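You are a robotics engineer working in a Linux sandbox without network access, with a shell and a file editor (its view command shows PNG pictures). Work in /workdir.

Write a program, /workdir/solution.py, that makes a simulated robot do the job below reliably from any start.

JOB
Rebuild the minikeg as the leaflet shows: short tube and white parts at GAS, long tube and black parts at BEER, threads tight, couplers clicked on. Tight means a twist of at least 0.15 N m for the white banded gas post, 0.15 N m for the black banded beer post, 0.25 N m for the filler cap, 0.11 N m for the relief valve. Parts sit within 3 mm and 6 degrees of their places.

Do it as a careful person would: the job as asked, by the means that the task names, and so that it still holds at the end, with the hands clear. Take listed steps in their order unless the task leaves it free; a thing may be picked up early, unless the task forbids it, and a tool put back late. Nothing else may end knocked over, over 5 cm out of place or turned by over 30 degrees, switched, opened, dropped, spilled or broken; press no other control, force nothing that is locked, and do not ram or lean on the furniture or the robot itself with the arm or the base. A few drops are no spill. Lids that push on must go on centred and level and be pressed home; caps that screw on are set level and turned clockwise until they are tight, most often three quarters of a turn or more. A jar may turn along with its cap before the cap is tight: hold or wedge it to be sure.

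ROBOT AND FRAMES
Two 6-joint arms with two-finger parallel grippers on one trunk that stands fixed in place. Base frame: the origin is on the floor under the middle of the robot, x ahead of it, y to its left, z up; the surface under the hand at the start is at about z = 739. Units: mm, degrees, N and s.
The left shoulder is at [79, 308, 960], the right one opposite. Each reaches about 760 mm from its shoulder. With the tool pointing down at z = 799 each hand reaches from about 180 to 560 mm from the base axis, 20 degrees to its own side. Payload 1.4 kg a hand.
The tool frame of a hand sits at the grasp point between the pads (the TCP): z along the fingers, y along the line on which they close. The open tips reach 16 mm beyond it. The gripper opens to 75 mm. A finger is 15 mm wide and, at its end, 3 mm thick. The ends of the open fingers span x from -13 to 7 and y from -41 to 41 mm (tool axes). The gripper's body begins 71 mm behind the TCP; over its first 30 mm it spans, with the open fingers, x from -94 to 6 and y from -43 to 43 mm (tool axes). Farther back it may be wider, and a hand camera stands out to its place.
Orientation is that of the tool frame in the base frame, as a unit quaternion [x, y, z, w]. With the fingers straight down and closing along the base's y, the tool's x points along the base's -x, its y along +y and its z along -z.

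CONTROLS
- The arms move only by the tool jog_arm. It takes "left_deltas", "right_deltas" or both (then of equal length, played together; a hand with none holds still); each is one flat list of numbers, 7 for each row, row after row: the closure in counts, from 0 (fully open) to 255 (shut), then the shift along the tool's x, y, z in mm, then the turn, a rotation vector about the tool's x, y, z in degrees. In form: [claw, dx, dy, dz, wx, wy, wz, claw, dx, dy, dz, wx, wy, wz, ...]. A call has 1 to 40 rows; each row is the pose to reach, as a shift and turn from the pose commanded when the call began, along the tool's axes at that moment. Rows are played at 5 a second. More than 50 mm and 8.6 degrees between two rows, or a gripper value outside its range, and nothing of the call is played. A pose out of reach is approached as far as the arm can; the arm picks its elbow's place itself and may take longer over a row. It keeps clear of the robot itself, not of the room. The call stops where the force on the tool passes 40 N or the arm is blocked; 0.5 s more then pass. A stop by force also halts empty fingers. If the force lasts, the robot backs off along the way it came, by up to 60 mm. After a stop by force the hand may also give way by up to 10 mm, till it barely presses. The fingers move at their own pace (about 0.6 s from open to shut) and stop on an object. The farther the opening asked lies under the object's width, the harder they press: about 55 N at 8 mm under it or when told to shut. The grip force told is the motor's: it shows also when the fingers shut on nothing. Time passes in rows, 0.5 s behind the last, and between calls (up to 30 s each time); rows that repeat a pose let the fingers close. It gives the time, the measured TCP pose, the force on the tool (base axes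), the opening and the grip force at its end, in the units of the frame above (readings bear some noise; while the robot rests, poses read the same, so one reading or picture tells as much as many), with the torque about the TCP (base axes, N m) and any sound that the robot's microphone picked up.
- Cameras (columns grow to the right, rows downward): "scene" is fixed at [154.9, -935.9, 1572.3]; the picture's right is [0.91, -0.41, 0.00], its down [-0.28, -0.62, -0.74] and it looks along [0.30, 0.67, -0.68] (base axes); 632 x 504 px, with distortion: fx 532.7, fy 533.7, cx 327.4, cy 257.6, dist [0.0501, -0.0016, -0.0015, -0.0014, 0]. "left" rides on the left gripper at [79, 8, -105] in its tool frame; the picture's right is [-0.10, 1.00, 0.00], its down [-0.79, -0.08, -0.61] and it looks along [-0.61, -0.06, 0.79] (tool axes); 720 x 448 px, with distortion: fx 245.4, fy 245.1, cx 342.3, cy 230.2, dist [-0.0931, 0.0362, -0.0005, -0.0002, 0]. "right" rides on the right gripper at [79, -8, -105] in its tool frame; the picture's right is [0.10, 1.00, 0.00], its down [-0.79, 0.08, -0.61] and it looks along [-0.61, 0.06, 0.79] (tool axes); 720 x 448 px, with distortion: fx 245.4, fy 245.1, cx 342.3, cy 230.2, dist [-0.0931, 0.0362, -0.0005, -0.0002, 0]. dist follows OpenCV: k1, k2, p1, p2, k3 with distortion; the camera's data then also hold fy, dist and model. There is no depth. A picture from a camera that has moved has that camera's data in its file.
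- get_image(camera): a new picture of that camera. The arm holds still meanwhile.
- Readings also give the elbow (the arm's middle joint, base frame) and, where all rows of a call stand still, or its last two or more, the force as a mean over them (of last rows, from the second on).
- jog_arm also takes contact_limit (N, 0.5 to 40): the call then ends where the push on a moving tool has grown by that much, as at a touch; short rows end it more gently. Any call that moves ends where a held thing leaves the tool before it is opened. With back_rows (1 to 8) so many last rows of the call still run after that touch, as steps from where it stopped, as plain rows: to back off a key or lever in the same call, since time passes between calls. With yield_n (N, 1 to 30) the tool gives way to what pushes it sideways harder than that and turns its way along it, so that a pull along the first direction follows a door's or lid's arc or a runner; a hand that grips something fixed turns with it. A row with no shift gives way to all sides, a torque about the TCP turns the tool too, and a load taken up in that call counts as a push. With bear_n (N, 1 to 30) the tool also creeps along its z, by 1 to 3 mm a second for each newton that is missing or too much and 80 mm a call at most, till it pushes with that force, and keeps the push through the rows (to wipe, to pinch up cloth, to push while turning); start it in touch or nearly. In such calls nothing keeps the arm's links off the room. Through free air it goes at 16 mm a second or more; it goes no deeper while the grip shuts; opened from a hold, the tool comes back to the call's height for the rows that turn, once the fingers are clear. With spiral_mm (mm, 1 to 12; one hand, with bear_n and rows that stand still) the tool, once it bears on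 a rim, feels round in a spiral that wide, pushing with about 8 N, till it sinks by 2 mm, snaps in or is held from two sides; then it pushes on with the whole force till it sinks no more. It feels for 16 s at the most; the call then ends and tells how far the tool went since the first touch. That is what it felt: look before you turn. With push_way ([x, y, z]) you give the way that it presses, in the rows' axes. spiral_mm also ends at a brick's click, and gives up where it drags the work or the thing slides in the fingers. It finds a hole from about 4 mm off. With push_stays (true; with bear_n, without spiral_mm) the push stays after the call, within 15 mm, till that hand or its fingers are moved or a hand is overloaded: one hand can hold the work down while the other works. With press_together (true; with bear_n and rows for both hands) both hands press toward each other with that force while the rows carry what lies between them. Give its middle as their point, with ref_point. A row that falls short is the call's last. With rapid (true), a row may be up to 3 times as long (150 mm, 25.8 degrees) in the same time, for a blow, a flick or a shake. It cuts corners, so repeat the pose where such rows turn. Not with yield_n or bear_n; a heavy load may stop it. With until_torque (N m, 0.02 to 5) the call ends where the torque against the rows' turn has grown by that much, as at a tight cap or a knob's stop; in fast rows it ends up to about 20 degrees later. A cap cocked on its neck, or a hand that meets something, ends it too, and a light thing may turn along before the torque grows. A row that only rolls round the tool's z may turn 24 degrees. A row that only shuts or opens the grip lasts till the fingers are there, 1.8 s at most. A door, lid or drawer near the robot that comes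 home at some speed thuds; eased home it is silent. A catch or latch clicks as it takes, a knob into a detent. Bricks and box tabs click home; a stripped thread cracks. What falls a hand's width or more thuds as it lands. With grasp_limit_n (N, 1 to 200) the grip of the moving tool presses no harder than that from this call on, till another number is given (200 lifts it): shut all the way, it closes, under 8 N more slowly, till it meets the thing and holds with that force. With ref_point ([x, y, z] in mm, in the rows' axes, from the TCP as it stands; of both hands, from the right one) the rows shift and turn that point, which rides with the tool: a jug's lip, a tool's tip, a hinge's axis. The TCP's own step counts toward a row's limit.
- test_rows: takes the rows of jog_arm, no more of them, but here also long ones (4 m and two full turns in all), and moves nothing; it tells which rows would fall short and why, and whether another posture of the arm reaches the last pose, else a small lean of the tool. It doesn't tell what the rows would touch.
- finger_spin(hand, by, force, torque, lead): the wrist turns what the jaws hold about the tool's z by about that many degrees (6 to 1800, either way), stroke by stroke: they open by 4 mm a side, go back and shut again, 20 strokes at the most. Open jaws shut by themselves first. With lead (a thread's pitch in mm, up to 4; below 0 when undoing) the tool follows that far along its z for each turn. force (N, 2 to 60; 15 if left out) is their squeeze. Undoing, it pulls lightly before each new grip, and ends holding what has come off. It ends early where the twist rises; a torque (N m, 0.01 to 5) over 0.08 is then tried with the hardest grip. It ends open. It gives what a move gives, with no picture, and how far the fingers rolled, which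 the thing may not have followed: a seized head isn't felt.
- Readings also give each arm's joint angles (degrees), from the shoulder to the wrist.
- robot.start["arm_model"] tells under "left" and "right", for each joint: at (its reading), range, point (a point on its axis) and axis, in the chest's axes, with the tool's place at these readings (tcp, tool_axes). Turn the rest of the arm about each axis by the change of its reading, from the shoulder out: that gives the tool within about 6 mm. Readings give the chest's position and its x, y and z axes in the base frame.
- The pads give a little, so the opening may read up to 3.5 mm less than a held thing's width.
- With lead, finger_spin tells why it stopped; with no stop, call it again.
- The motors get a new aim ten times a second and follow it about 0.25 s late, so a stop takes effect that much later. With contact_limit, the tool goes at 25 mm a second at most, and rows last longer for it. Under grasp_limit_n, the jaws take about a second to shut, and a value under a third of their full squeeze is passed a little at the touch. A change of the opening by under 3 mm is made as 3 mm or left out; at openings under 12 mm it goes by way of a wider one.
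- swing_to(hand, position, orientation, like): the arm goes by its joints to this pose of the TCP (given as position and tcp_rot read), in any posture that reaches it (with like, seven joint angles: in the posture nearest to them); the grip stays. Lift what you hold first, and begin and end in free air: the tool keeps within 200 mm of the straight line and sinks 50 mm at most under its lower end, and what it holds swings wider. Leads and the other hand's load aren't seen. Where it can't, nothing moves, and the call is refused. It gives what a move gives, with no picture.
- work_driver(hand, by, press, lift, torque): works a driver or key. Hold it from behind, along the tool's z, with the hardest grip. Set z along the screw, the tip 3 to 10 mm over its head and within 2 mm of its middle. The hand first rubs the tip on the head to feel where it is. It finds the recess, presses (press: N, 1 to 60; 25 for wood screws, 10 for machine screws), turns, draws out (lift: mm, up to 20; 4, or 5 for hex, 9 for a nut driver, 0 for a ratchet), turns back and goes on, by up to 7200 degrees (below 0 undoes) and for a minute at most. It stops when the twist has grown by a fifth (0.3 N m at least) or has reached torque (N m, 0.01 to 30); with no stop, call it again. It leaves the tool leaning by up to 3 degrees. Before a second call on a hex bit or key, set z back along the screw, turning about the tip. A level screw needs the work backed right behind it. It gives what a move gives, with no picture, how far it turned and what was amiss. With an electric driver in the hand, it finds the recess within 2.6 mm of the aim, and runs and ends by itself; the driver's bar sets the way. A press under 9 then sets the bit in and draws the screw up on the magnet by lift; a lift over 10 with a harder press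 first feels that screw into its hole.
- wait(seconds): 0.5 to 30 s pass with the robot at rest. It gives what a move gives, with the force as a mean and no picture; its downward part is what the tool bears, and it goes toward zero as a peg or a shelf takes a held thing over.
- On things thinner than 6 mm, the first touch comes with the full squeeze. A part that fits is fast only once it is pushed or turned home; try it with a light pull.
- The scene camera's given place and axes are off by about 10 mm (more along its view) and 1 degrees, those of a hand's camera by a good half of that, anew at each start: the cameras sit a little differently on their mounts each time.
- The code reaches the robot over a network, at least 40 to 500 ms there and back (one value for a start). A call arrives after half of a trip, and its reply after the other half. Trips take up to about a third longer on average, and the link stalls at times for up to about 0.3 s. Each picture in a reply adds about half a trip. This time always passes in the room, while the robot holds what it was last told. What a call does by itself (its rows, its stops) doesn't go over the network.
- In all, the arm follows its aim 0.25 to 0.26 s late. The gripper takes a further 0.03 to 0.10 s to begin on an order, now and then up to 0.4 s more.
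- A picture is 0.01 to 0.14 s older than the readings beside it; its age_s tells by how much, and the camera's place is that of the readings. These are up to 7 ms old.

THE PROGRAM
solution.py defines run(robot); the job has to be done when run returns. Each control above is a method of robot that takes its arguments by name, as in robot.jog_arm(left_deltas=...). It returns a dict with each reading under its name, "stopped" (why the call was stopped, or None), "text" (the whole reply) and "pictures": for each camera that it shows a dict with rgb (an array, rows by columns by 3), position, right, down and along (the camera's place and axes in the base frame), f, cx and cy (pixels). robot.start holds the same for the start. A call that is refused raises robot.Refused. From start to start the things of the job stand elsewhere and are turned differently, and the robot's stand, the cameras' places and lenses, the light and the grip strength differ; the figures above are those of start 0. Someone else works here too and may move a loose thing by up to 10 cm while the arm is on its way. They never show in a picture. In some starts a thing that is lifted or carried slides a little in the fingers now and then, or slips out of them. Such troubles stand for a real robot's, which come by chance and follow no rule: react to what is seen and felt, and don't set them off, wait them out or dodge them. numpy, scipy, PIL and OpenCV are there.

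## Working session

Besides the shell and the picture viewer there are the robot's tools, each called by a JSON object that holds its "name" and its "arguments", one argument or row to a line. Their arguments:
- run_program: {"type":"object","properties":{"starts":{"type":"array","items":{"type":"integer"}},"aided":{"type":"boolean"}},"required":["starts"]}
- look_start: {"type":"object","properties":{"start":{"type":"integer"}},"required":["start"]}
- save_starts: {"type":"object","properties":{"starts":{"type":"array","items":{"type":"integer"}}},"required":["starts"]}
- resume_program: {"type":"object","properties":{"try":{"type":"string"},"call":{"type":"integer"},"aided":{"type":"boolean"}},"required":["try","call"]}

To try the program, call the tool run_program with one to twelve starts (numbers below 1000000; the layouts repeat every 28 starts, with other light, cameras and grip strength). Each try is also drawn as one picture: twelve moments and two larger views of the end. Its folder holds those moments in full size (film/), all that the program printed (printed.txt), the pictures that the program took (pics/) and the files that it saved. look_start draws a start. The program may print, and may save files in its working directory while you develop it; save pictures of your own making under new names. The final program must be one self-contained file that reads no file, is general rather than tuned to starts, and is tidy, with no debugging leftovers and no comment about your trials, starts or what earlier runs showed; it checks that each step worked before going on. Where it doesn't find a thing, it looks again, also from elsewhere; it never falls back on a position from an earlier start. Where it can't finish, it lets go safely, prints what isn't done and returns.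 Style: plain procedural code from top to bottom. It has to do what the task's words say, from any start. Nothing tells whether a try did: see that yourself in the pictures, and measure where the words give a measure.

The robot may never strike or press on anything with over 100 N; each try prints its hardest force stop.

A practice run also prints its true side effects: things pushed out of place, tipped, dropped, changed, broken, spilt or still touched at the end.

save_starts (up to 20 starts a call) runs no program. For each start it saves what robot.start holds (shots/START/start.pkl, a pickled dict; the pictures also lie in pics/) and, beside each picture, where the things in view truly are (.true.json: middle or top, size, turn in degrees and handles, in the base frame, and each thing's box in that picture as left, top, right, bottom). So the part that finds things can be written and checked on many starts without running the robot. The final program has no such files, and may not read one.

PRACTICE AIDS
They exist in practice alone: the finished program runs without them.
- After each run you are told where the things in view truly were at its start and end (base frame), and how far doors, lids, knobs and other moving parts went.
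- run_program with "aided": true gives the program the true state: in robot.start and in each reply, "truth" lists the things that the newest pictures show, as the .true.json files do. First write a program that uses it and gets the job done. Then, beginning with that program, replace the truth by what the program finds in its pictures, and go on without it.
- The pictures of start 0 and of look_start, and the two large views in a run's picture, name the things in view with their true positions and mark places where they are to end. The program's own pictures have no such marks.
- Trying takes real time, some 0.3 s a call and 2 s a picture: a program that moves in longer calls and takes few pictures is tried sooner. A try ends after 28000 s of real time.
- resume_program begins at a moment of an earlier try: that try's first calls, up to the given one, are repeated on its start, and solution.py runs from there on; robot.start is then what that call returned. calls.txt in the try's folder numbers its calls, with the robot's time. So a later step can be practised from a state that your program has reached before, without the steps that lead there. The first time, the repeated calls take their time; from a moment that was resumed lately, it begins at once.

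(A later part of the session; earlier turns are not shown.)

View /workdir/tmp/a.png

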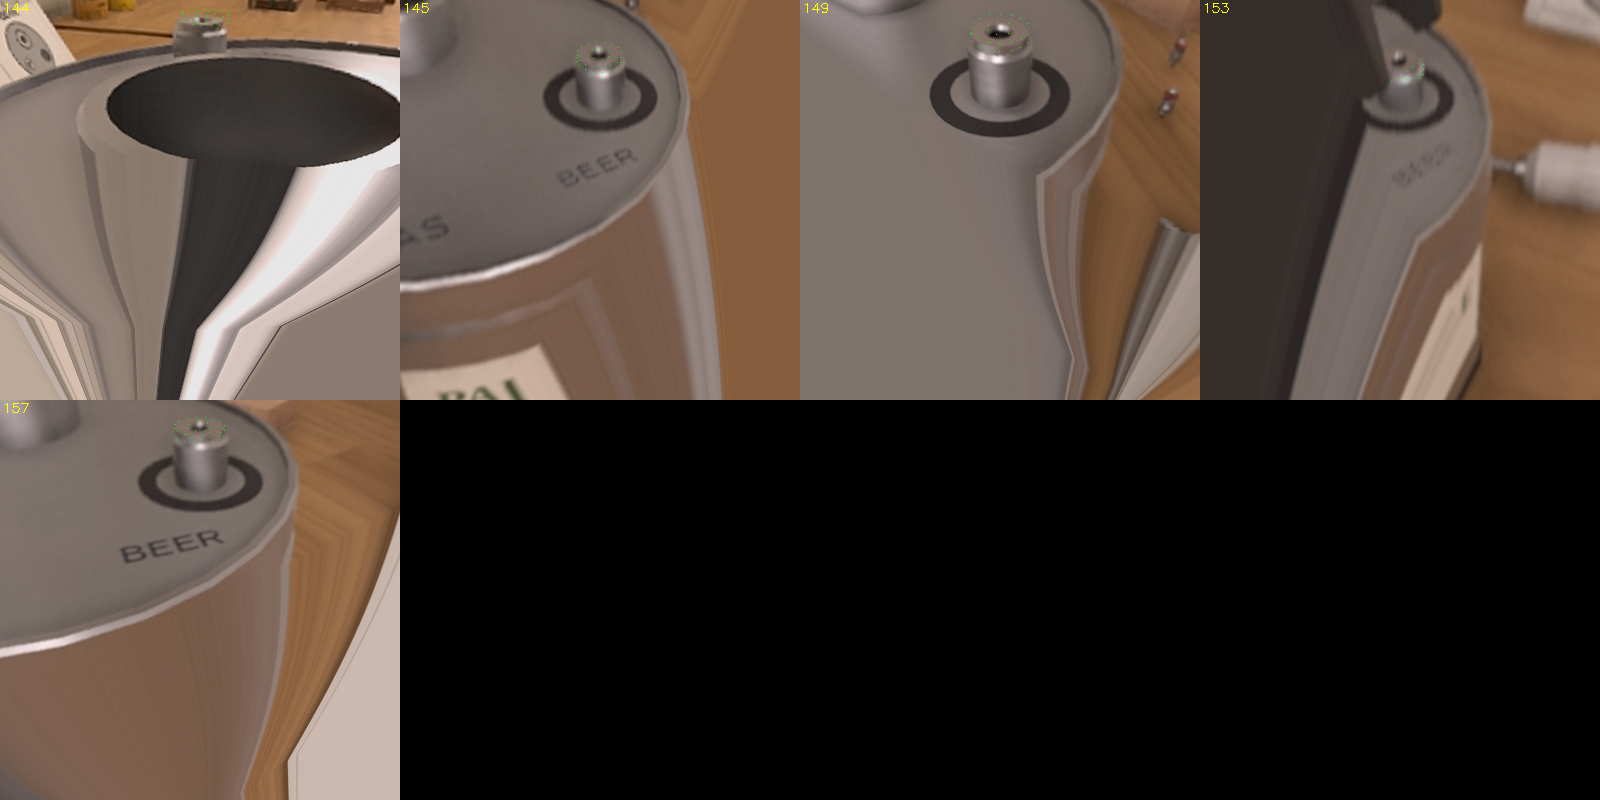

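```bash
cd /workdir && wc -l src/*.py && cat dev/mk.sh dev/m9.py dev/ed.py && cat src/70_pick.py
```

```text
   151 src/10_geometry.py
    96 src/20_hand.py
   146 src/30_edges.py
   118 src/35_parts.py
   138 src/40_keg.py
   309 src/50_motion.py
   157 src/60_survey.py
   327 src/65_find.py
    67 src/68_close.py
   294 src/70_pick.py
   252 src/80_place.py
    97 src/90_job.py
  2152 total
#!/bin/bash
# usage: mk.sh main.py
cd /workdir; cat src/*.py dev/harness.py $1 > solution.py; python3 -m py_compile solution.py && wc -l solution.py
def main(robot): job(robot)
def sub(p,a,b):
    s=open(p).read(); assert a in s,(p,a); open(p,'w').write(s.replace(a,b))
def between(p,a,b,new):
    s=open(p).read(); i=s.index(a); j=s.index(b,i) if b else len(s); open(p,'w').write(s[:i]+new+s[j:])

# ---------------------------------------------------------------- picking up

# Where a part is held: height on the part, how far the fingertips reach below that, the width there, the squeeze in N.
GRIPS = {"short tube": (51, 7, 14, 35), "long tube": (129, 7, 14, 40), "poppet": (19, 4.5, 11, 25), "gas post": (14, 9, 25.5, 55),
         "beer post": (14, 9, 25.5, 55), "ring": (6.5, 3.5, 6, 12), "cap": (15, 8, 53.6, 55), "valve": (20, 8, 20.4, 45),
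         "gas coupler": (25, 9, 26, 55), "beer coupler": (25, 9, 26, 55)}
RISE, SLACK = 45.0, 14.0
parts = {}


def put_down_on_map(name, kind, T):
    parts[name] = dict(kind=kind, pose=T)
    obstacles[name] = bounds(kind, T)


def take_off_map(name):
    parts.pop(name, None)
    obstacles.pop(name, None)


def upright(T):
    return bool(abs(T[2, 2]) > 0.7)


def plain(T):
    """The same place for a round part, with its y axis level."""
    return pose(rz(heading(T[:3, 2])) @ ry(angle(T[:3, 2], Z)), T[:3, 3])


def grips_on(kind, T, slant, skew=0, roll=0, edge=0, along=0, narrower=0):
    """Ways to hold a part that rests at T, with the tool at this slant to its axis; a lying part at no slant is taken by its ends.

    With a skew the closing jaws turn a lying part by that much. Roll is added to the turns round the part's axis, edge moves
    the part toward the pads' front edges, along moves the pads along the part, and narrower is taken off the jaws' opening.
    """
    height, depth, width, _ = GRIPS[kind]
    attitudes = [aimed(0, slant)]
    if abs(slant) < 30 and not upright(T):
        height, width, attitudes, along = length_of(kind) / 2, length_of(kind), [rx(90), rx(-90)], 0
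    spot, opening = apply(T, Z * (height + along)), min(75, width + SLACK + abs(skew) / 3 - abs(narrower))
    cost = abs(slant) / 25 * upright(T) + 5 * (len(attitudes) - 1) + (skew / 15) ** 2 + (abs(edge) + abs(along) + abs(narrower)) / 4
    for turn, attitude, wall in itertools.product(range(0, 360, 15), attitudes, (-24, 24) if kind == "ring" else [0]):
        part = shift(spot) @ pose(rz(skew)) @ shift(-spot) @ plain(T) @ pose(rz(turn + roll))
        R = part[:3, :3] @ attitude
        reach = min(depth, spot[2] - bench_z() - 1.5 - abs(R[2, 1]) * (opening / 2 + 3))
        if R[2, 2] < -0.4 and abs(R[2, 1]) < (0.3 if reach > 3.5 else 0.1):
            down = -unit(R[2] * [1, 0, 1])
            aside = 7.5 * np.clip(down[0] / 0.7, -1, 1)
            pad = np.array([aside + edge - 3.3, 0, 16.3]) - (max(reach, 3.5) - (7.5 - abs(aside)) * abs(down[0])) * down
            place = pose(R, spot + wall * part[:3, 1] - R @ pad)
            yield dict(tool=place, grip=inverse(place) @ part, pad=pad, width=width, opening=opening, cost=cost)


def backed(T, distance=RISE):
    """Where the tool comes from: along its fingers near the bench, from above elsewhere."""
    return T @ shift(-Z * distance) if T[2, 3] < bench_z() + 90 else shift(Z * distance) @ T


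def handiest(hand, poses, name, opening, bound=np.inf, goal=None):
    """Of these tool poses the one that suits best for work and for the way there: its awkwardness and its index."""
    heights, reachable, best = HEIGHTS[kind_of(name)], [], (bound, None)
    fitting = goal is not None and goal[2, 3] > keg["pose"][2, 3]
    lifts = (min(0, heights["led"] - heights["mouth"] + 5), heights["top"] - heights["mouth"] + 30) if fitting else ()
    for index, T in enumerate(poses):
        if joints_for(hand, T) is None:
            continue
        postures = [joints_for(hand, place) for place in [T, backed(T, RISE / 2), backed(T)] + [shift(Z * lift) @ T for lift in lifts]]
        over_bench = hand_points(T, opening)[HAND_POINTS[:, 2] < -30, 2].min() - bench_z()
        if over_bench > 6 and all(q is not None for q in postures):
            slack = np.minimum(np.min(postures, 0) - JOINT_MIN, JOINT_MAX - np.max(postures, 0))
            reachable.append((15 / over_bench + (8 / slack).sum() + 4 * abs(T[2, 1]), index, postures))
    things = surroundings(hand, ("bench", name), False) if reachable else []
    for strain, index, postures in sorted(reachable):
        if strain + 0.3 < best[0]:
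            space = min(clearance(hand, q, things, opening) for q in postures)
            cost = strain + (12 / space if space > 2 else 12 - 3 * space)
            if space > -10 and cost < best[0]:
                best = (cost, index)
    return best


def holds_at(goal, grip):
    """Tool poses that hold a part at the goal."""
    poses = [plain(goal) @ pose(rz(turn)) @ inverse(grip) for turn in range(0, 360, 15)]
    return [T for T in poses if T[2, 2] < 0.2 and abs(T[2, 1]) < 0.2]


def ways_to_take(name, T, styles):
    """For each hand and style of grip, the handiest way to take the part from T; the best come first."""
    ways = []
    for style in styles:
        holds = list(grips_on(parts[name]["kind"], T, *style))
        for hand in HANDS if holds else ():
            cost, index = handiest(hand, [hold["tool"] for hold in holds], name, holds[0]["opening"])
            if index is not None:
                ways.append(dict(holds[index], cost=cost + holds[index]["cost"], hand=hand, style=style))
    return sorted(ways, key=lambda way: way["cost"])


def best_move(name, ways, goal):
    """Of these ways to take a part the best for bringing it to the goal; the cost is infinite if none will do."""
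    best = dict(cost=np.inf)
    for way in ways:
        cost = way["cost"] + angle(way["grip"][:3, 2], -Z) / 25 * upright(goal)
        if cost + 1.5 < best["cost"]:
            putting, index = handiest(way["hand"], holds_at(goal, way["grip"]), name, way["opening"], best["cost"] - cost, goal)
            if index is not None:
                best = dict(way, cost=cost + putting, goal=goal)
    return best


def plan_move(name, start, goal):
    """The best hand and grip to take a part from start to its place on the keg."""
    if upright(start):
        styles = itertools.product((0, 15, -15, 30, -30, 40, -42, 50, -50, 58, 65), [0])
    else:
        styles = itertools.product((-42, -48, -55, -62), (0, 12, -12))
    return best_move(name, ways_to_take(name, start, styles), goal)


def any_ways_to_take(name):
    """Ways to take a part however it may then sit in the hand, bred from random ones."""
    T, ways = parts[name]["pose"], []
    limits = np.array([70, 0, 8, 3, 0, 6] if upright(T) else [140, 40, 8, 5, 6, 8])
    for generation in range(12):
        styles = RANDOM.uniform(-1, 1, (120, 6)) * limits * [1, *[min(1, (generation + 1) / 3)] * 5]
        for k, way in enumerate(ways[:8] * 10):
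            styles[k] = np.clip(way["style"] + RANDOM.normal(0, [5, 4, 3, 1.5, 2, 2]), -limits, limits)
        ways = sorted(ways + ways_to_take(name, T, styles), key=lambda way: way["cost"])[:12]
        if ways and ways[0]["cost"] < 6 + generation:
            break
    return [way for way in ways if way["cost"] < 28]


def resting(kind, place, yaw, tilt):
    """The pose of a part that rests on the bench with its middle over the place."""
    T = pose(rz(yaw) @ ry(tilt), (place[0], place[1], 0)) @ shift(-Z * length_of(kind) / 2)
    c, s = cos_sin(tilt)
    T[2, 3] = bench_z() - (PROFILES[kind][:, 0] * c - PROFILES[kind][:, 1] * s).min()
    return T


def free_spots(name):
    """Places on the bench where there is room to put the part."""
    spots = corners(range(240, 560, 10), range(-420, 420, 10), [bench_z() + 10])
    spots = spots[from_edge(spots) > 130]
    space = np.min([distance_to(thing, spots) for thing in surroundings("left", ("bench", name), False)], axis=0)
    return spots[space > min(85, np.percentile(space, 90))]


def plan_detour(name, goal):
    """A move to a free place on the bench from which the part can be taken to the goal; its cost is that of the move from there."""
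    kind, ways, spots = parts[name]["kind"], any_ways_to_take(name), free_spots(name)
    least, best = np.inf, dict(cost=np.inf)
    for attempt in range(60 if ways else 0):
        spot = spots[RANDOM.integers(len(spots))]
        yaw = heading(ARM_BASE[HANDS[attempt % 2]] - spot) + RANDOM.uniform(-80, 80)
        first = best_move(name, ways, resting(kind, spot, yaw, LYING_TILT.get(kind, 0)))
        if first["cost"] + 11 < least:
            second = min(plan_move(name, first["goal"], goal)["cost"], 50)
            if first["cost"] + 2 * second < least:
                least, best = first["cost"] + 2 * second, dict(first, cost=second)
        if least - ways[0]["cost"] < 14 + attempt / 4:
            break
    return best


def fit_part(views, kind, T, spread, reaches, axes=np.eye(3)):
    """Fits a part's pose; spread gives its freedom along the axes in mm and round them in degrees."""
    centre = shift(Z * length_of(kind) / 2)
    outline = part_outline(kind)

    def centred(eye):
        return outline(apply(centre, eye)) - np.r_[centre[:3, 3], np.zeros(4)]
    moves = np.diag(spread) @ np.kron(np.eye(2), axes.T @ T[:3, :3]) * [1, 1, 1, 1, 1, 0]
    fit = fit_outline(views, centred, T @ centre, moves, reaches)
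    return dict(fit, pose=fit["pose"] @ inverse(centre))


def move_to(hand, T):
    q = joints_for(hand, T, 3)
    if q is None:
        raise Trouble("out of reach for the %s arm" % hand)
    travel(hand, q)


def sight_part(hand, name, miss):
    """Corrects the part's place on the map, which may be off by about this many mm, by a look from close by."""
    kind, T, view = parts[name]["kind"], parts[name]["pose"], look(hand)
    view["hulls"] += [box_hull(*obstacles[thing], 0.0) for thing in ("platform", "block", "rack")]
    spread = [miss, miss, 1, 1, 1, 0] if upright(T) else [miss, miss, 1, 0, 4 if "post" in kind else 1, 50 * miss / length_of(kind)]
    pivot = pose(rz(heading(T[:3, 2])), middle_of(kind, T))
    found, score = max([search_part([view], kind, T, spread, pivot) for _ in range(3)], key=lambda entry: entry[1])
    note("pick fit", name, score, to_step(inverse(pivot) @ found @ inverse(T) @ pivot))
    if score < SEEN:
        take_off_map(name)
        raise Trouble("the %s isn't where it was" % name)
    middle = middle_of(kind, found)
    sight, lift = unit(middle - view["camera"][:3, 3]), middle[2] - pivot[2, 3]
    put_down_on_map(name, kind, shift(-sight * lift * sight[2] / (sight[2] ** 2 + 0.15)) @ found)


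def still_held(hand):
    return -4.5 < gap(hand) - arms[hand]["held"]["width"] < 3.5


def check_held(hand):
    if not still_held(hand):
        raise Trouble("the %s slipped out" % arms[hand]["held"]["name"])


def pick_up(name, plan):
    hand, kind = plan["hand"], parts[name]["kind"]

    def hold():
        return max(grips_on(kind, parts[name]["pose"], *plan["style"]), key=lambda hold: np.trace(hold["tool"][:3, :3].T @ plan["tool"][:3, :3]))
    park(OTHER[hand])
    space = clearance(hand, joints_for(hand, backed(plan["tool"]), 0), surroundings(hand), 75)
    set_jaws(hand, np.clip(75 + 2 * (space - 8), plan["opening"], 75))
    move_to(hand, backed(plan["tool"]))
    sight_part(hand, name, 4.5)
    set_jaws(hand, plan["opening"])
    glide(hand, backed(hold()["tool"], 25))
    sight_part(hand, name, 2.0)
    held = dict(hold(), name=name, kind=kind)
    glide(hand, held["tool"], 25)
    settle(hand, held["pad"], apply(held["tool"], held["pad"]), 1.0, 4)
    set_jaws(hand, 0, grasp_limit_n=GRIPS[kind][3])
    slip = inverse(tool(hand)) @ held["tool"]
    note("at grasp", to_step(slip), "width", gap(hand))
    arms[hand]["held"] = dict(held, grip=shift(-Y * apply(slip, held["pad"])) @ slip @ held["grip"])
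    take_off_map(name)
    if not still_held(hand):
        let_go(hand)
        raise Trouble("the fingers missed the %s" % name)
    glide(hand, backed(held["tool"]), 50)
    check_held(hand)


def let_go(hand):
    """Slackens the grip so that the part can seat itself, opens and backs off."""
    arm = arms[hand]
    send(hand, [arm["q"] + np.clip(arm["aim"] - arm["q"], -FRICTION, FRICTION)], grasp_limit_n=2)
    set_jaws(hand, arm["held"]["width"] + SLACK)
    arm["held"] = None
    glide(hand, backed(tool(hand)))


def hold_for(hand, goal):
    held = arms[hand]["held"]
    poses = holds_at(goal, held["grip"])
    index = handiest(hand, poses, held["name"], held["width"] + SLACK, 20, goal)[1]
    if index is None:
        raise Trouble("the %s can't be brought to its place in this grip" % held["name"])
    return poses[index]


def set_down(hand, goal):
    held = arms[hand]["held"]
    T = hold_for(hand, goal)
    move_to(hand, backed(T))
    check_held(hand)
    glide(hand, shift(Z * 5) @ T)
    glide(hand, shift(-Z * 1.5) @ T, 15)
    put_down_on_map(held["name"], held["kind"], goal)
    let_go(hand)


def put_away(hand):
    """Lays or stands the held part on a free place of the bench."""
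    held = arms[hand]["held"]
    spots = RANDOM.permutation(free_spots(held["name"]))[:60]
    for tilt, spot in itertools.product((LYING_TILT.get(held["kind"], 0), 0, 45), spots):
        goal = resting(held["kind"], spot, RANDOM.uniform(0, 360), tilt)
        if handiest(hand, holds_at(goal, held["grip"]), held["name"], held["width"] + SLACK, 8)[1] is not None:
            return set_down(hand, goal)
    raise Trouble("no place to put the %s" % held["name"])


def fetch(name, goal):
    """Takes the part in a grip that suits the goal, laying it elsewhere first if need be; gives the hand."""
    for _ in range(4):
        plan = plan_move(name, parts[name]["pose"], goal)
        detour = plan_detour(name, goal) if plan["cost"] > 12 else plan
        note("PLAN", name, *[(way.get("hand"), np.round(way.get("style", 0)), round(way["cost"], 1)) for way in (plan, detour)])
        if detour["cost"] < plan["cost"] - 3:
            pick_up(name, detour)
            set_down(detour["hand"], detour["goal"])
        elif plan["cost"] < np.inf:
            pick_up(name, plan)
            return plan["hand"]
    take_off_map(name)
    raise Trouble("no way to take the %s" % name)
```

```bash
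cd /workdir && cat src/80_place.py src/90_job.py
```

```text
# ---------------------------------------------------------------- lining up over the keg

def on_keg(place, height):
    return keg["pose"] @ shift(place + Z * height)


def held_pose(hand):
    return tool(hand) @ arms[hand]["held"]["grip"]


def cylinders_of(kind, T):
    rows = PROFILES[kind]
    return [(T, max(a[1], b[1]), a[0], b[0]) for a, b in zip(rows, rows[1:]) if b[0] > a[0]]


def look_with_both(screens):
    """Views of both hands, each hand put where the keg in its own picture says it is, if the keg shows well there."""
    views = [look(hand) for hand in HANDS]
    for view in views:
        fit = fit_keg(view, keg["pose"], [1.5, 1.5, 1.5, 0.3, 0.3, 0.5], (6, 2, 1.5), screens)
        if fit["match"] < 0.6:
            fit = max(fit, fit_keg(view, keg["pose"], [3, 3, 3, 0.5, 0.5, 1], (16, 6, 2, 1.5), screens), key=lambda fit: fit["match"])
        note("  anchor", view["name"], fit["match"], fit["points"], to_step(inverse(keg["pose"]) @ fit["pose"]))
        view["anchored"] = fit["match"] > 0.5 and fit["points"] > 50
        if view["anchored"]:
            view["camera"] = keg["pose"] @ inverse(fit["pose"]) @ view["camera"]
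        view["tool"] = view["camera"] @ inverse(mount(view["name"]))
    hulls = [hand_hulls(view["tool"], gap(view["name"]), 0.5) for view in views]
    return [dict(view, hulls=own[:-2] + other) for view, own, other in zip(views, hulls, hulls[::-1])]


def sharpness(view, rows, way):
    """How well the visible ones of these outline rows tell a shift along the way."""
    seen = visible(view, rows[:, :3])
    rows = rows[seen]
    uv = pixels(view, rows[:, :3])
    along, moved = unit(pixels(view, rows[:, :3] + rows[:, 3:6]) - uv), pixels(view, rows[:, :3] + way) - uv
    return 0.01 + np.tanh(np.abs(along[:, 0] * moved[:, 1] - along[:, 1] * moved[:, 0]) / 2).sum() * seen.mean()


def watch(hand, kind, T, depth, postures=()):
    """Takes the hand to where its camera best tells the place of a part over the keg along the direction depth.

    It stays clear of the postures that the other arm is going to take.
    """
    target = apply(T, Z * 8) if T[2, 3] > keg["pose"][2, 3] - 5 else apply(T, Z * length_of(kind))
    outline, marks = part_outline(kind), apply(T, SKINS[kind][np.isin(SKINS[kind][:, 7], list(HUES)), :3])

    def blur(q):
        view = imagined(hand, q)
        eye = view["camera"][:3, 3]
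        rows = outline(apply(inverse(T), eye))
        rows = rows[rows[:, 2] < 50 + target[2] - T[2, 3]]
        coloured = visible(view, marks).mean() if len(marks) else 0
        lid = moved_rows(keg["pose"], keg_outline(apply(inverse(keg["pose"]), eye))[::3])
        flat = max(0.0, 0.35 - unit(eye - target)[2])
        return (1 + 6 * flat) * (1 / sharpness(view, moved_rows(T, rows), depth) / (1 + 2 * coloured) + 0.5 / sharpness(view, lid, depth))
    things = [shape for q in postures if q is not None for shape in arm_shapes(OTHER[hand], q)]
    travel_to_any(hand, sorted(viewpoints(hand, target, (90, 260), 120, (-10, 65), 16, 45, things), key=blur))


def measure_held(hand):
    """Finds with both cameras how the part sits in the hand, where it may have slid or swung; tells whether it was made out."""
    check_held(hand)
    held, T = arms[hand]["held"], tool(hand)
    kind = held["kind"]
    views = look_with_both(cylinders_of(kind, held_pose(hand)))
    seen_tool = views[HANDS.index(hand)]["tool"]
    guess, pivot = seen_tool @ held.get("seen grip", held["grip"]), seen_tool @ shift(held["pad"])
    found, score = max([search_part(views, kind, guess, [2, 0.5, 2, 0.8, 3, 0.8], pivot) for _ in range(3)], key=lambda entry: entry[1])
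    note("held fit", score, to_step(inverse(pivot) @ found @ inverse(guess) @ pivot))
    seen = score > SEEN and any(view["anchored"] for view in views)
    if seen:
        held.update({"grip": inverse(T) @ found, "seen grip": inverse(seen_tool) @ found})
    versus(kind, found)
    return seen


def holding_at(hand, goal):
    """The tool pose nearest to the present one that has the held part at the goal."""
    part = held_pose(hand)
    return pose(turn_onto(part[:3, 2], goal[:3, 2]) @ part[:3, :3], goal[:3, 3]) @ inverse(arms[hand]["held"]["grip"])


def line_up(hand, place):
    """Brings the held part's lower end to just over the mouth that it has to enter; tells whether the cameras confirm that."""
    held = arms[hand]["held"]
    top, mouth, led = [HEIGHTS[held["kind"]][key] for key in ("top", "mouth", "led")]
    T = hold_for(hand, on_keg(place, mouth))
    park(OTHER[hand])
    move_to(hand, shift(Z * (top - mouth + 30)) @ T)
    check_held(hand)
    glide(hand, shift(Z * (top - mouth + 14)) @ T)
    depth = unit(((tool(hand) @ mount(hand))[:3, 3] - held_pose(hand)[:3, 3]) * [1, 1, 0.4])
    set_jaws(OTHER[hand], 75)
    watch(OTHER[hand], held["kind"], held_pose(hand), depth, [joints_for(hand, shift(Z * (led - mouth + up)) @ T, 0) for up in (0, RISE)])
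    if not measure_held(hand):
        return False
    if top > mouth:
        glide(hand, holding_at(hand, on_keg(place, top + 4)), 30)
    goal = on_keg(place, mouth + 3)
    glide(hand, holding_at(hand, goal), 30)
    settle(hand, held["grip"][:3, 3], goal[:3, 3], 0.8)
    if not measure_held(hand):
        return False
    return settle(hand, held["grip"][:3, 3], goal[:3, 3], 0.4) < 2


def lower(hand, place, height, speed=15.0, square=True):
    """Leads the held part down to this height, setting it upright on the way if asked to."""
    goal = on_keg(place, height)
    glide(hand, holding_at(hand, goal) if square else shift(goal[:3, 3] - held_pose(hand)[:3, 3]) @ tool(hand), speed, free=False)
    where(hand, place, "lower %d" % height)


def feel_round(hand, place, height):
    """Leads the held part round in a spiral while it bears lightly on the rim."""
    T = holding_at(hand, on_keg(place, height))
    path = [joints_for(hand, shift(rz(1440 * share) @ X * 3 * np.sin(np.pi * share ** 3) ** 0.5) @ T, 0) for share in np.linspace(0, 0.999, 48)]
    follow(hand, [q for q in path if q is not None] or [arms[hand]["q"]], free=False)
    where(hand, place, "felt")


def entered(hand, place):
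    seen, end = measure_held(hand), apply(inverse(on_keg(place, 0)), held_pose(hand)[:3, 3])
    return seen and end[2] < HEIGHTS[arms[hand]["held"]["kind"]]["safe"] and norm(end[:2]) < 3.5


def insert(hand, place):
    """Sets the held part into its place and lets go once the cameras show it to have entered."""
    kind = arms[hand]["held"]["kind"]
    heights = HEIGHTS[kind]
    entry = max(heights["led"], heights["mouth"] - 8)
    for _ in range(4):
        if line_up(hand, place):
            lower(hand, place, entry, square=False)
            inside = entered(hand, place)
            if not inside:
                feel_round(hand, place, entry)
                inside = entered(hand, place)
            if inside:
                lower(hand, place, heights["led"], 30)
                return let_go(hand)
        glide(hand, shift(Z * (on_keg(place, heights["top"] + 20) - held_pose(hand))[2, 3]) @ tool(hand), 30)
    keg["doubted"] = True
    raise Trouble("the %s doesn't go into its place" % kind)


def inspect(kind, place, heights):
    """The pose of a part that sits on the keg at about one of these heights, or None if no look shows it there."""
    for attempt in range(4):
        views = [view for view in look_with_both(cylinders_of(kind, on_keg(place, heights[0]))) if view["anchored"]]
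        fits = [search_part(views, kind, on_keg(place, height), [0.6, 0.6, 1.5, 2, 2, 0]) for height in heights if views]
        note("inspect", kind, *["%.0f/%.1f" % (f[1], f[0][2, 3] - keg["pose"][2, 3]) for f in fits])
        found, score = max(fits, key=lambda entry: entry[1], default=(None, 0))
        if score > SEEN:
            versus(kind, found)
            return found
        park(HANDS[attempt % 2])
        watch(OTHER[HANDS[attempt % 2]], kind, on_keg(place, heights[0]), Z)
    return None


# ---------------------------------------------------------------- making fast

def widest_stroke(kind, T):
    """The hand and the tool poses for the longest clockwise stroke on a part that stands at T."""
    best = (0, None, None)
    for hand, slant in itertools.product(HANDS, (10, 20, 30, 40)):
        things = surroundings(hand, other_arm=False)
        poses = [hold["tool"] for hold in grips_on(kind, T, slant)][::-1]
        joints = [joints_for(hand, place, 7) for place in poses]
        free = [q is not None and joints_for(hand, shift(Z * RISE) @ place) is not None and clearance(hand, q, things, GRIPS[kind][2] + 14) > 3
                for q, place in zip(joints, poses)]
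        for usable, run in itertools.groupby(zip(free * 2, poses * 2), key=lambda entry: entry[0]):
            stroke = [place for _, place in run]
            if usable and len(stroke) - slant / 5 + 6 > best[0]:
                best = (len(stroke) - slant / 5 + 6, hand, stroke)
    if best[1] is None:
        raise Trouble("no room to turn the %s" % kind)
    return best[1:]


def turned_about(spot, degrees, T):
    return shift(spot) @ pose(rz(degrees)) @ shift(-spot) @ T


def reach_for(hand, T, width):
    park(OTHER[hand])
    set_jaws(hand, width + SLACK)
    move_to(hand, shift(Z * RISE) @ T)
    glide(hand, T)


def screw_down(kind, T, twist, expected):
    """Turns the part stroke by stroke till it resists with well over this twist; tells whether it came to that."""
    hand, stroke = widest_stroke(kind, T)
    height, _, width, _ = GRIPS[kind]
    spot, span = apply(T, Z * height), 15 * (len(stroke) - 1)

    def path(first, last, step):
        return [joints_for(hand, turned_about(spot, -first - (last - first) * share, stroke[0]), 0) for share in eased(abs(last - first) / step)]
    note("stroke", hand, len(stroke), angle(stroke[0][:3, 2], -Z))
    reach_for(hand, stroke[0], width)
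    turned, resisted, tight = 0.0, False, False
    for _ in range(30):
        settle(hand, apply(inverse(stroke[0]), spot), spot, 1.0, 2)
        set_jaws(hand, 0, grasp_limit_n=200)
        if abs(gap(hand) - width) > 4:
            raise Trouble("the fingers miss the %s" % kind)
        done = 0
        while (resisted or turned > expected) and done < 30 and not tight:
            reply = follow(hand, path(done, done + 5, 12), free=False)
            done, tight = done + 5, reply[hand + "_torque"][2] > 1.3 * twist + 0.09
            note("  test", done, reply[hand + "_torque"], reply[hand + "_force"], arms[hand]["aim"][5] - arms[hand]["q"][5], sounds(reply))
        if not tight:
            reply = follow(hand, path(done, span, 8), free=False, until_torque=twist + 0.05)
            resisted = bool(reply["stopped"])
        done = (heading(stroke[0][:3, 1]) - heading(tool(hand)[:3, 1]) + 20) % 360 - 20
        turned += done
        note("turned", turned, gap(hand), reply[hand + "_force"], reply[hand + "_torque"], resisted, sounds(reply))
        set_jaws(hand, width + SLACK)
        peek(hand, kind)
        if tight:
            break
        follow(hand, path(done, 0, 20), rapid=True)
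    glide(hand, shift(Z * RISE) @ tool(hand))
    return tight


def press_home(kind, T, by_spout):
    """Grips the coupler by its body or its spout and presses ever harder till it snaps on; tells whether it did."""
    hand, stroke = widest_stroke(kind, T)
    place = shift(Z * 24 * by_spout) @ stroke[len(stroke) // 2]
    reach_for(hand, place, GRIPS[kind][2])
    settle(hand, np.zeros(3), place[:3, 3], 0.8, 4)
    set_jaws(hand, 0, grasp_limit_n=200)
    start, aim = tool(hand), forward(hand, arms[hand]["aim"])
    aims, snapped = [arms[hand]["aim"]], False
    for depth in range(8, 140, 8):
        aims.append(solve(hand, shift(-Z * depth) @ aim))
        reply = send(hand, aims[-1:] * 2)
        snapped = "snap" in str(reply.get("heard"))
        note("  press", depth, tool(hand)[:3, 3] - start[:3, 3], reply[hand + "_force"], sounds(reply))
        if snapped or reply["stopped"] or reply[hand + "_force"][2] > 33 or norm((tool(hand) - start)[:3, 3]) > 12:
            break
    if not reply["stopped"]:
        send(hand, aims[::-1] + aims[:1])
    set_jaws(hand, GRIPS[kind][2] + SLACK)
    glide(hand, shift(Z * RISE) @ tool(hand))
    return snapped


# ---------------------------------------------------------------- the job

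# The parts in the leaflet's order, each with its place on the lid.
PLACES = {"short tube": GAS, "long tube": BEER, "gas poppet": GAS, "beer poppet": BEER, "gas post": GAS, "beer post": BEER,
          "ring": NECK, "cap": NECK, "valve": NECK, "gas coupler": GAS, "beer coupler": BEER}
# For each thread, the twist asked for in N m and the turn in degrees by which it is usually tight.
THREADS = {"gas post": (0.15, 1700), "beer post": (0.15, 1700), "cap": (0.25, 1200), "valve": (0.11, 1200)}


def clear_hands():
    """Gets both hands empty and out of the way."""
    for hand in HANDS:
        if arms[hand]["held"] and gap(hand) < 2.5:
            arms[hand]["held"] = None
    for hand in sorted(HANDS, key=lambda hand: arms[hand]["held"] is not None):
        if not arms[hand]["held"]:
            send(hand, [arms[hand]["q"]])
            set_jaws(hand, gap(hand) + SLACK)
        if clearance(hand, arms[hand]["q"], surroundings(hand), gap(hand)) < 20 and straight(hand, tool(hand), backed(tool(hand))):
            glide(hand, backed(tool(hand)))
        if arms[hand]["held"]:
            put_away(hand)
        park(hand)


def set_in_place(name, remaining):
    """Brings a loose part from wherever it is to its place on the keg."""
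    kind, place = kind_of(name), PLACES[name]
    heights = HEIGHTS[kind]
    if keg["doubted"]:
        relocate_keg()
    if name not in parts:
        survey(remaining, [])
    if name not in parts:
        raise Trouble("the %s isn't to be seen" % name)
    hand = fetch(name, on_keg(place, heights["mouth"]))
    insert(hand, place)
    T = inspect(kind, place, [heights["rest"], heights["mouth"]])
    if T is None:
        raise Trouble("the %s hasn't stayed in its place" % name)
    if T[2, 3] > on_keg(place, heights["mouth"] - 2.5)[2, 3]:
        put_down_on_map(name, kind, T)
        raise Trouble("the %s sits too high" % name)


def make_fast(name, attempt):
    """Screws or clicks on a part that rests in its place."""
    kind, place = kind_of(name), PLACES[name]
    rest, seat = HEIGHTS[kind]["rest"], HEIGHTS[kind]["seat"]
    if kind in THREADS and not screw_down(kind, on_keg(place, rest), *THREADS[kind]):
        raise Trouble("the %s doesn't get tight" % name)
    if "coupler" in kind and not press_home(kind, on_keg(place, rest), attempt % 2):
        raise Trouble("the %s doesn't click" % name)
    if rest > seat:
        inspect(kind, place, [seat, rest])


def with_retries(count, action):
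    for attempt in range(count):
        try:
            if attempt:
                clear_hands()
            return action(attempt)
        except Trouble as trouble:
            note("TROUBLE", trouble)
            print("Setback:", trouble)
            if attempt == count - 1:
                raise


def rebuild(remaining):
    while remaining:
        name = remaining[0]
        with_retries(6, lambda attempt: set_in_place(name, remaining))
        checkpoint("in " + name)
        with_retries(3, lambda attempt: make_fast(name, attempt))
        keg["fitted"].append((kind_of(name), PLACES[name], HEIGHTS[kind_of(name)]["seat"]))
        remaining.pop(0)
        checkpoint(name)


def run(robot):
    remaining = list(PLACES)
    try:
        survey(remaining, look_round(robot))
        checkpoint("survey")
        check_map()
        rebuild(remaining)
    except Trouble as trouble:
        print("Giving up:", trouble)
    try:
        clear_hands()
    except Trouble as trouble:
        print("The hands aren't parked:", trouble)
    print("Not done: " + ", ".join(remaining) if remaining else "The keg is rebuilt.")
```

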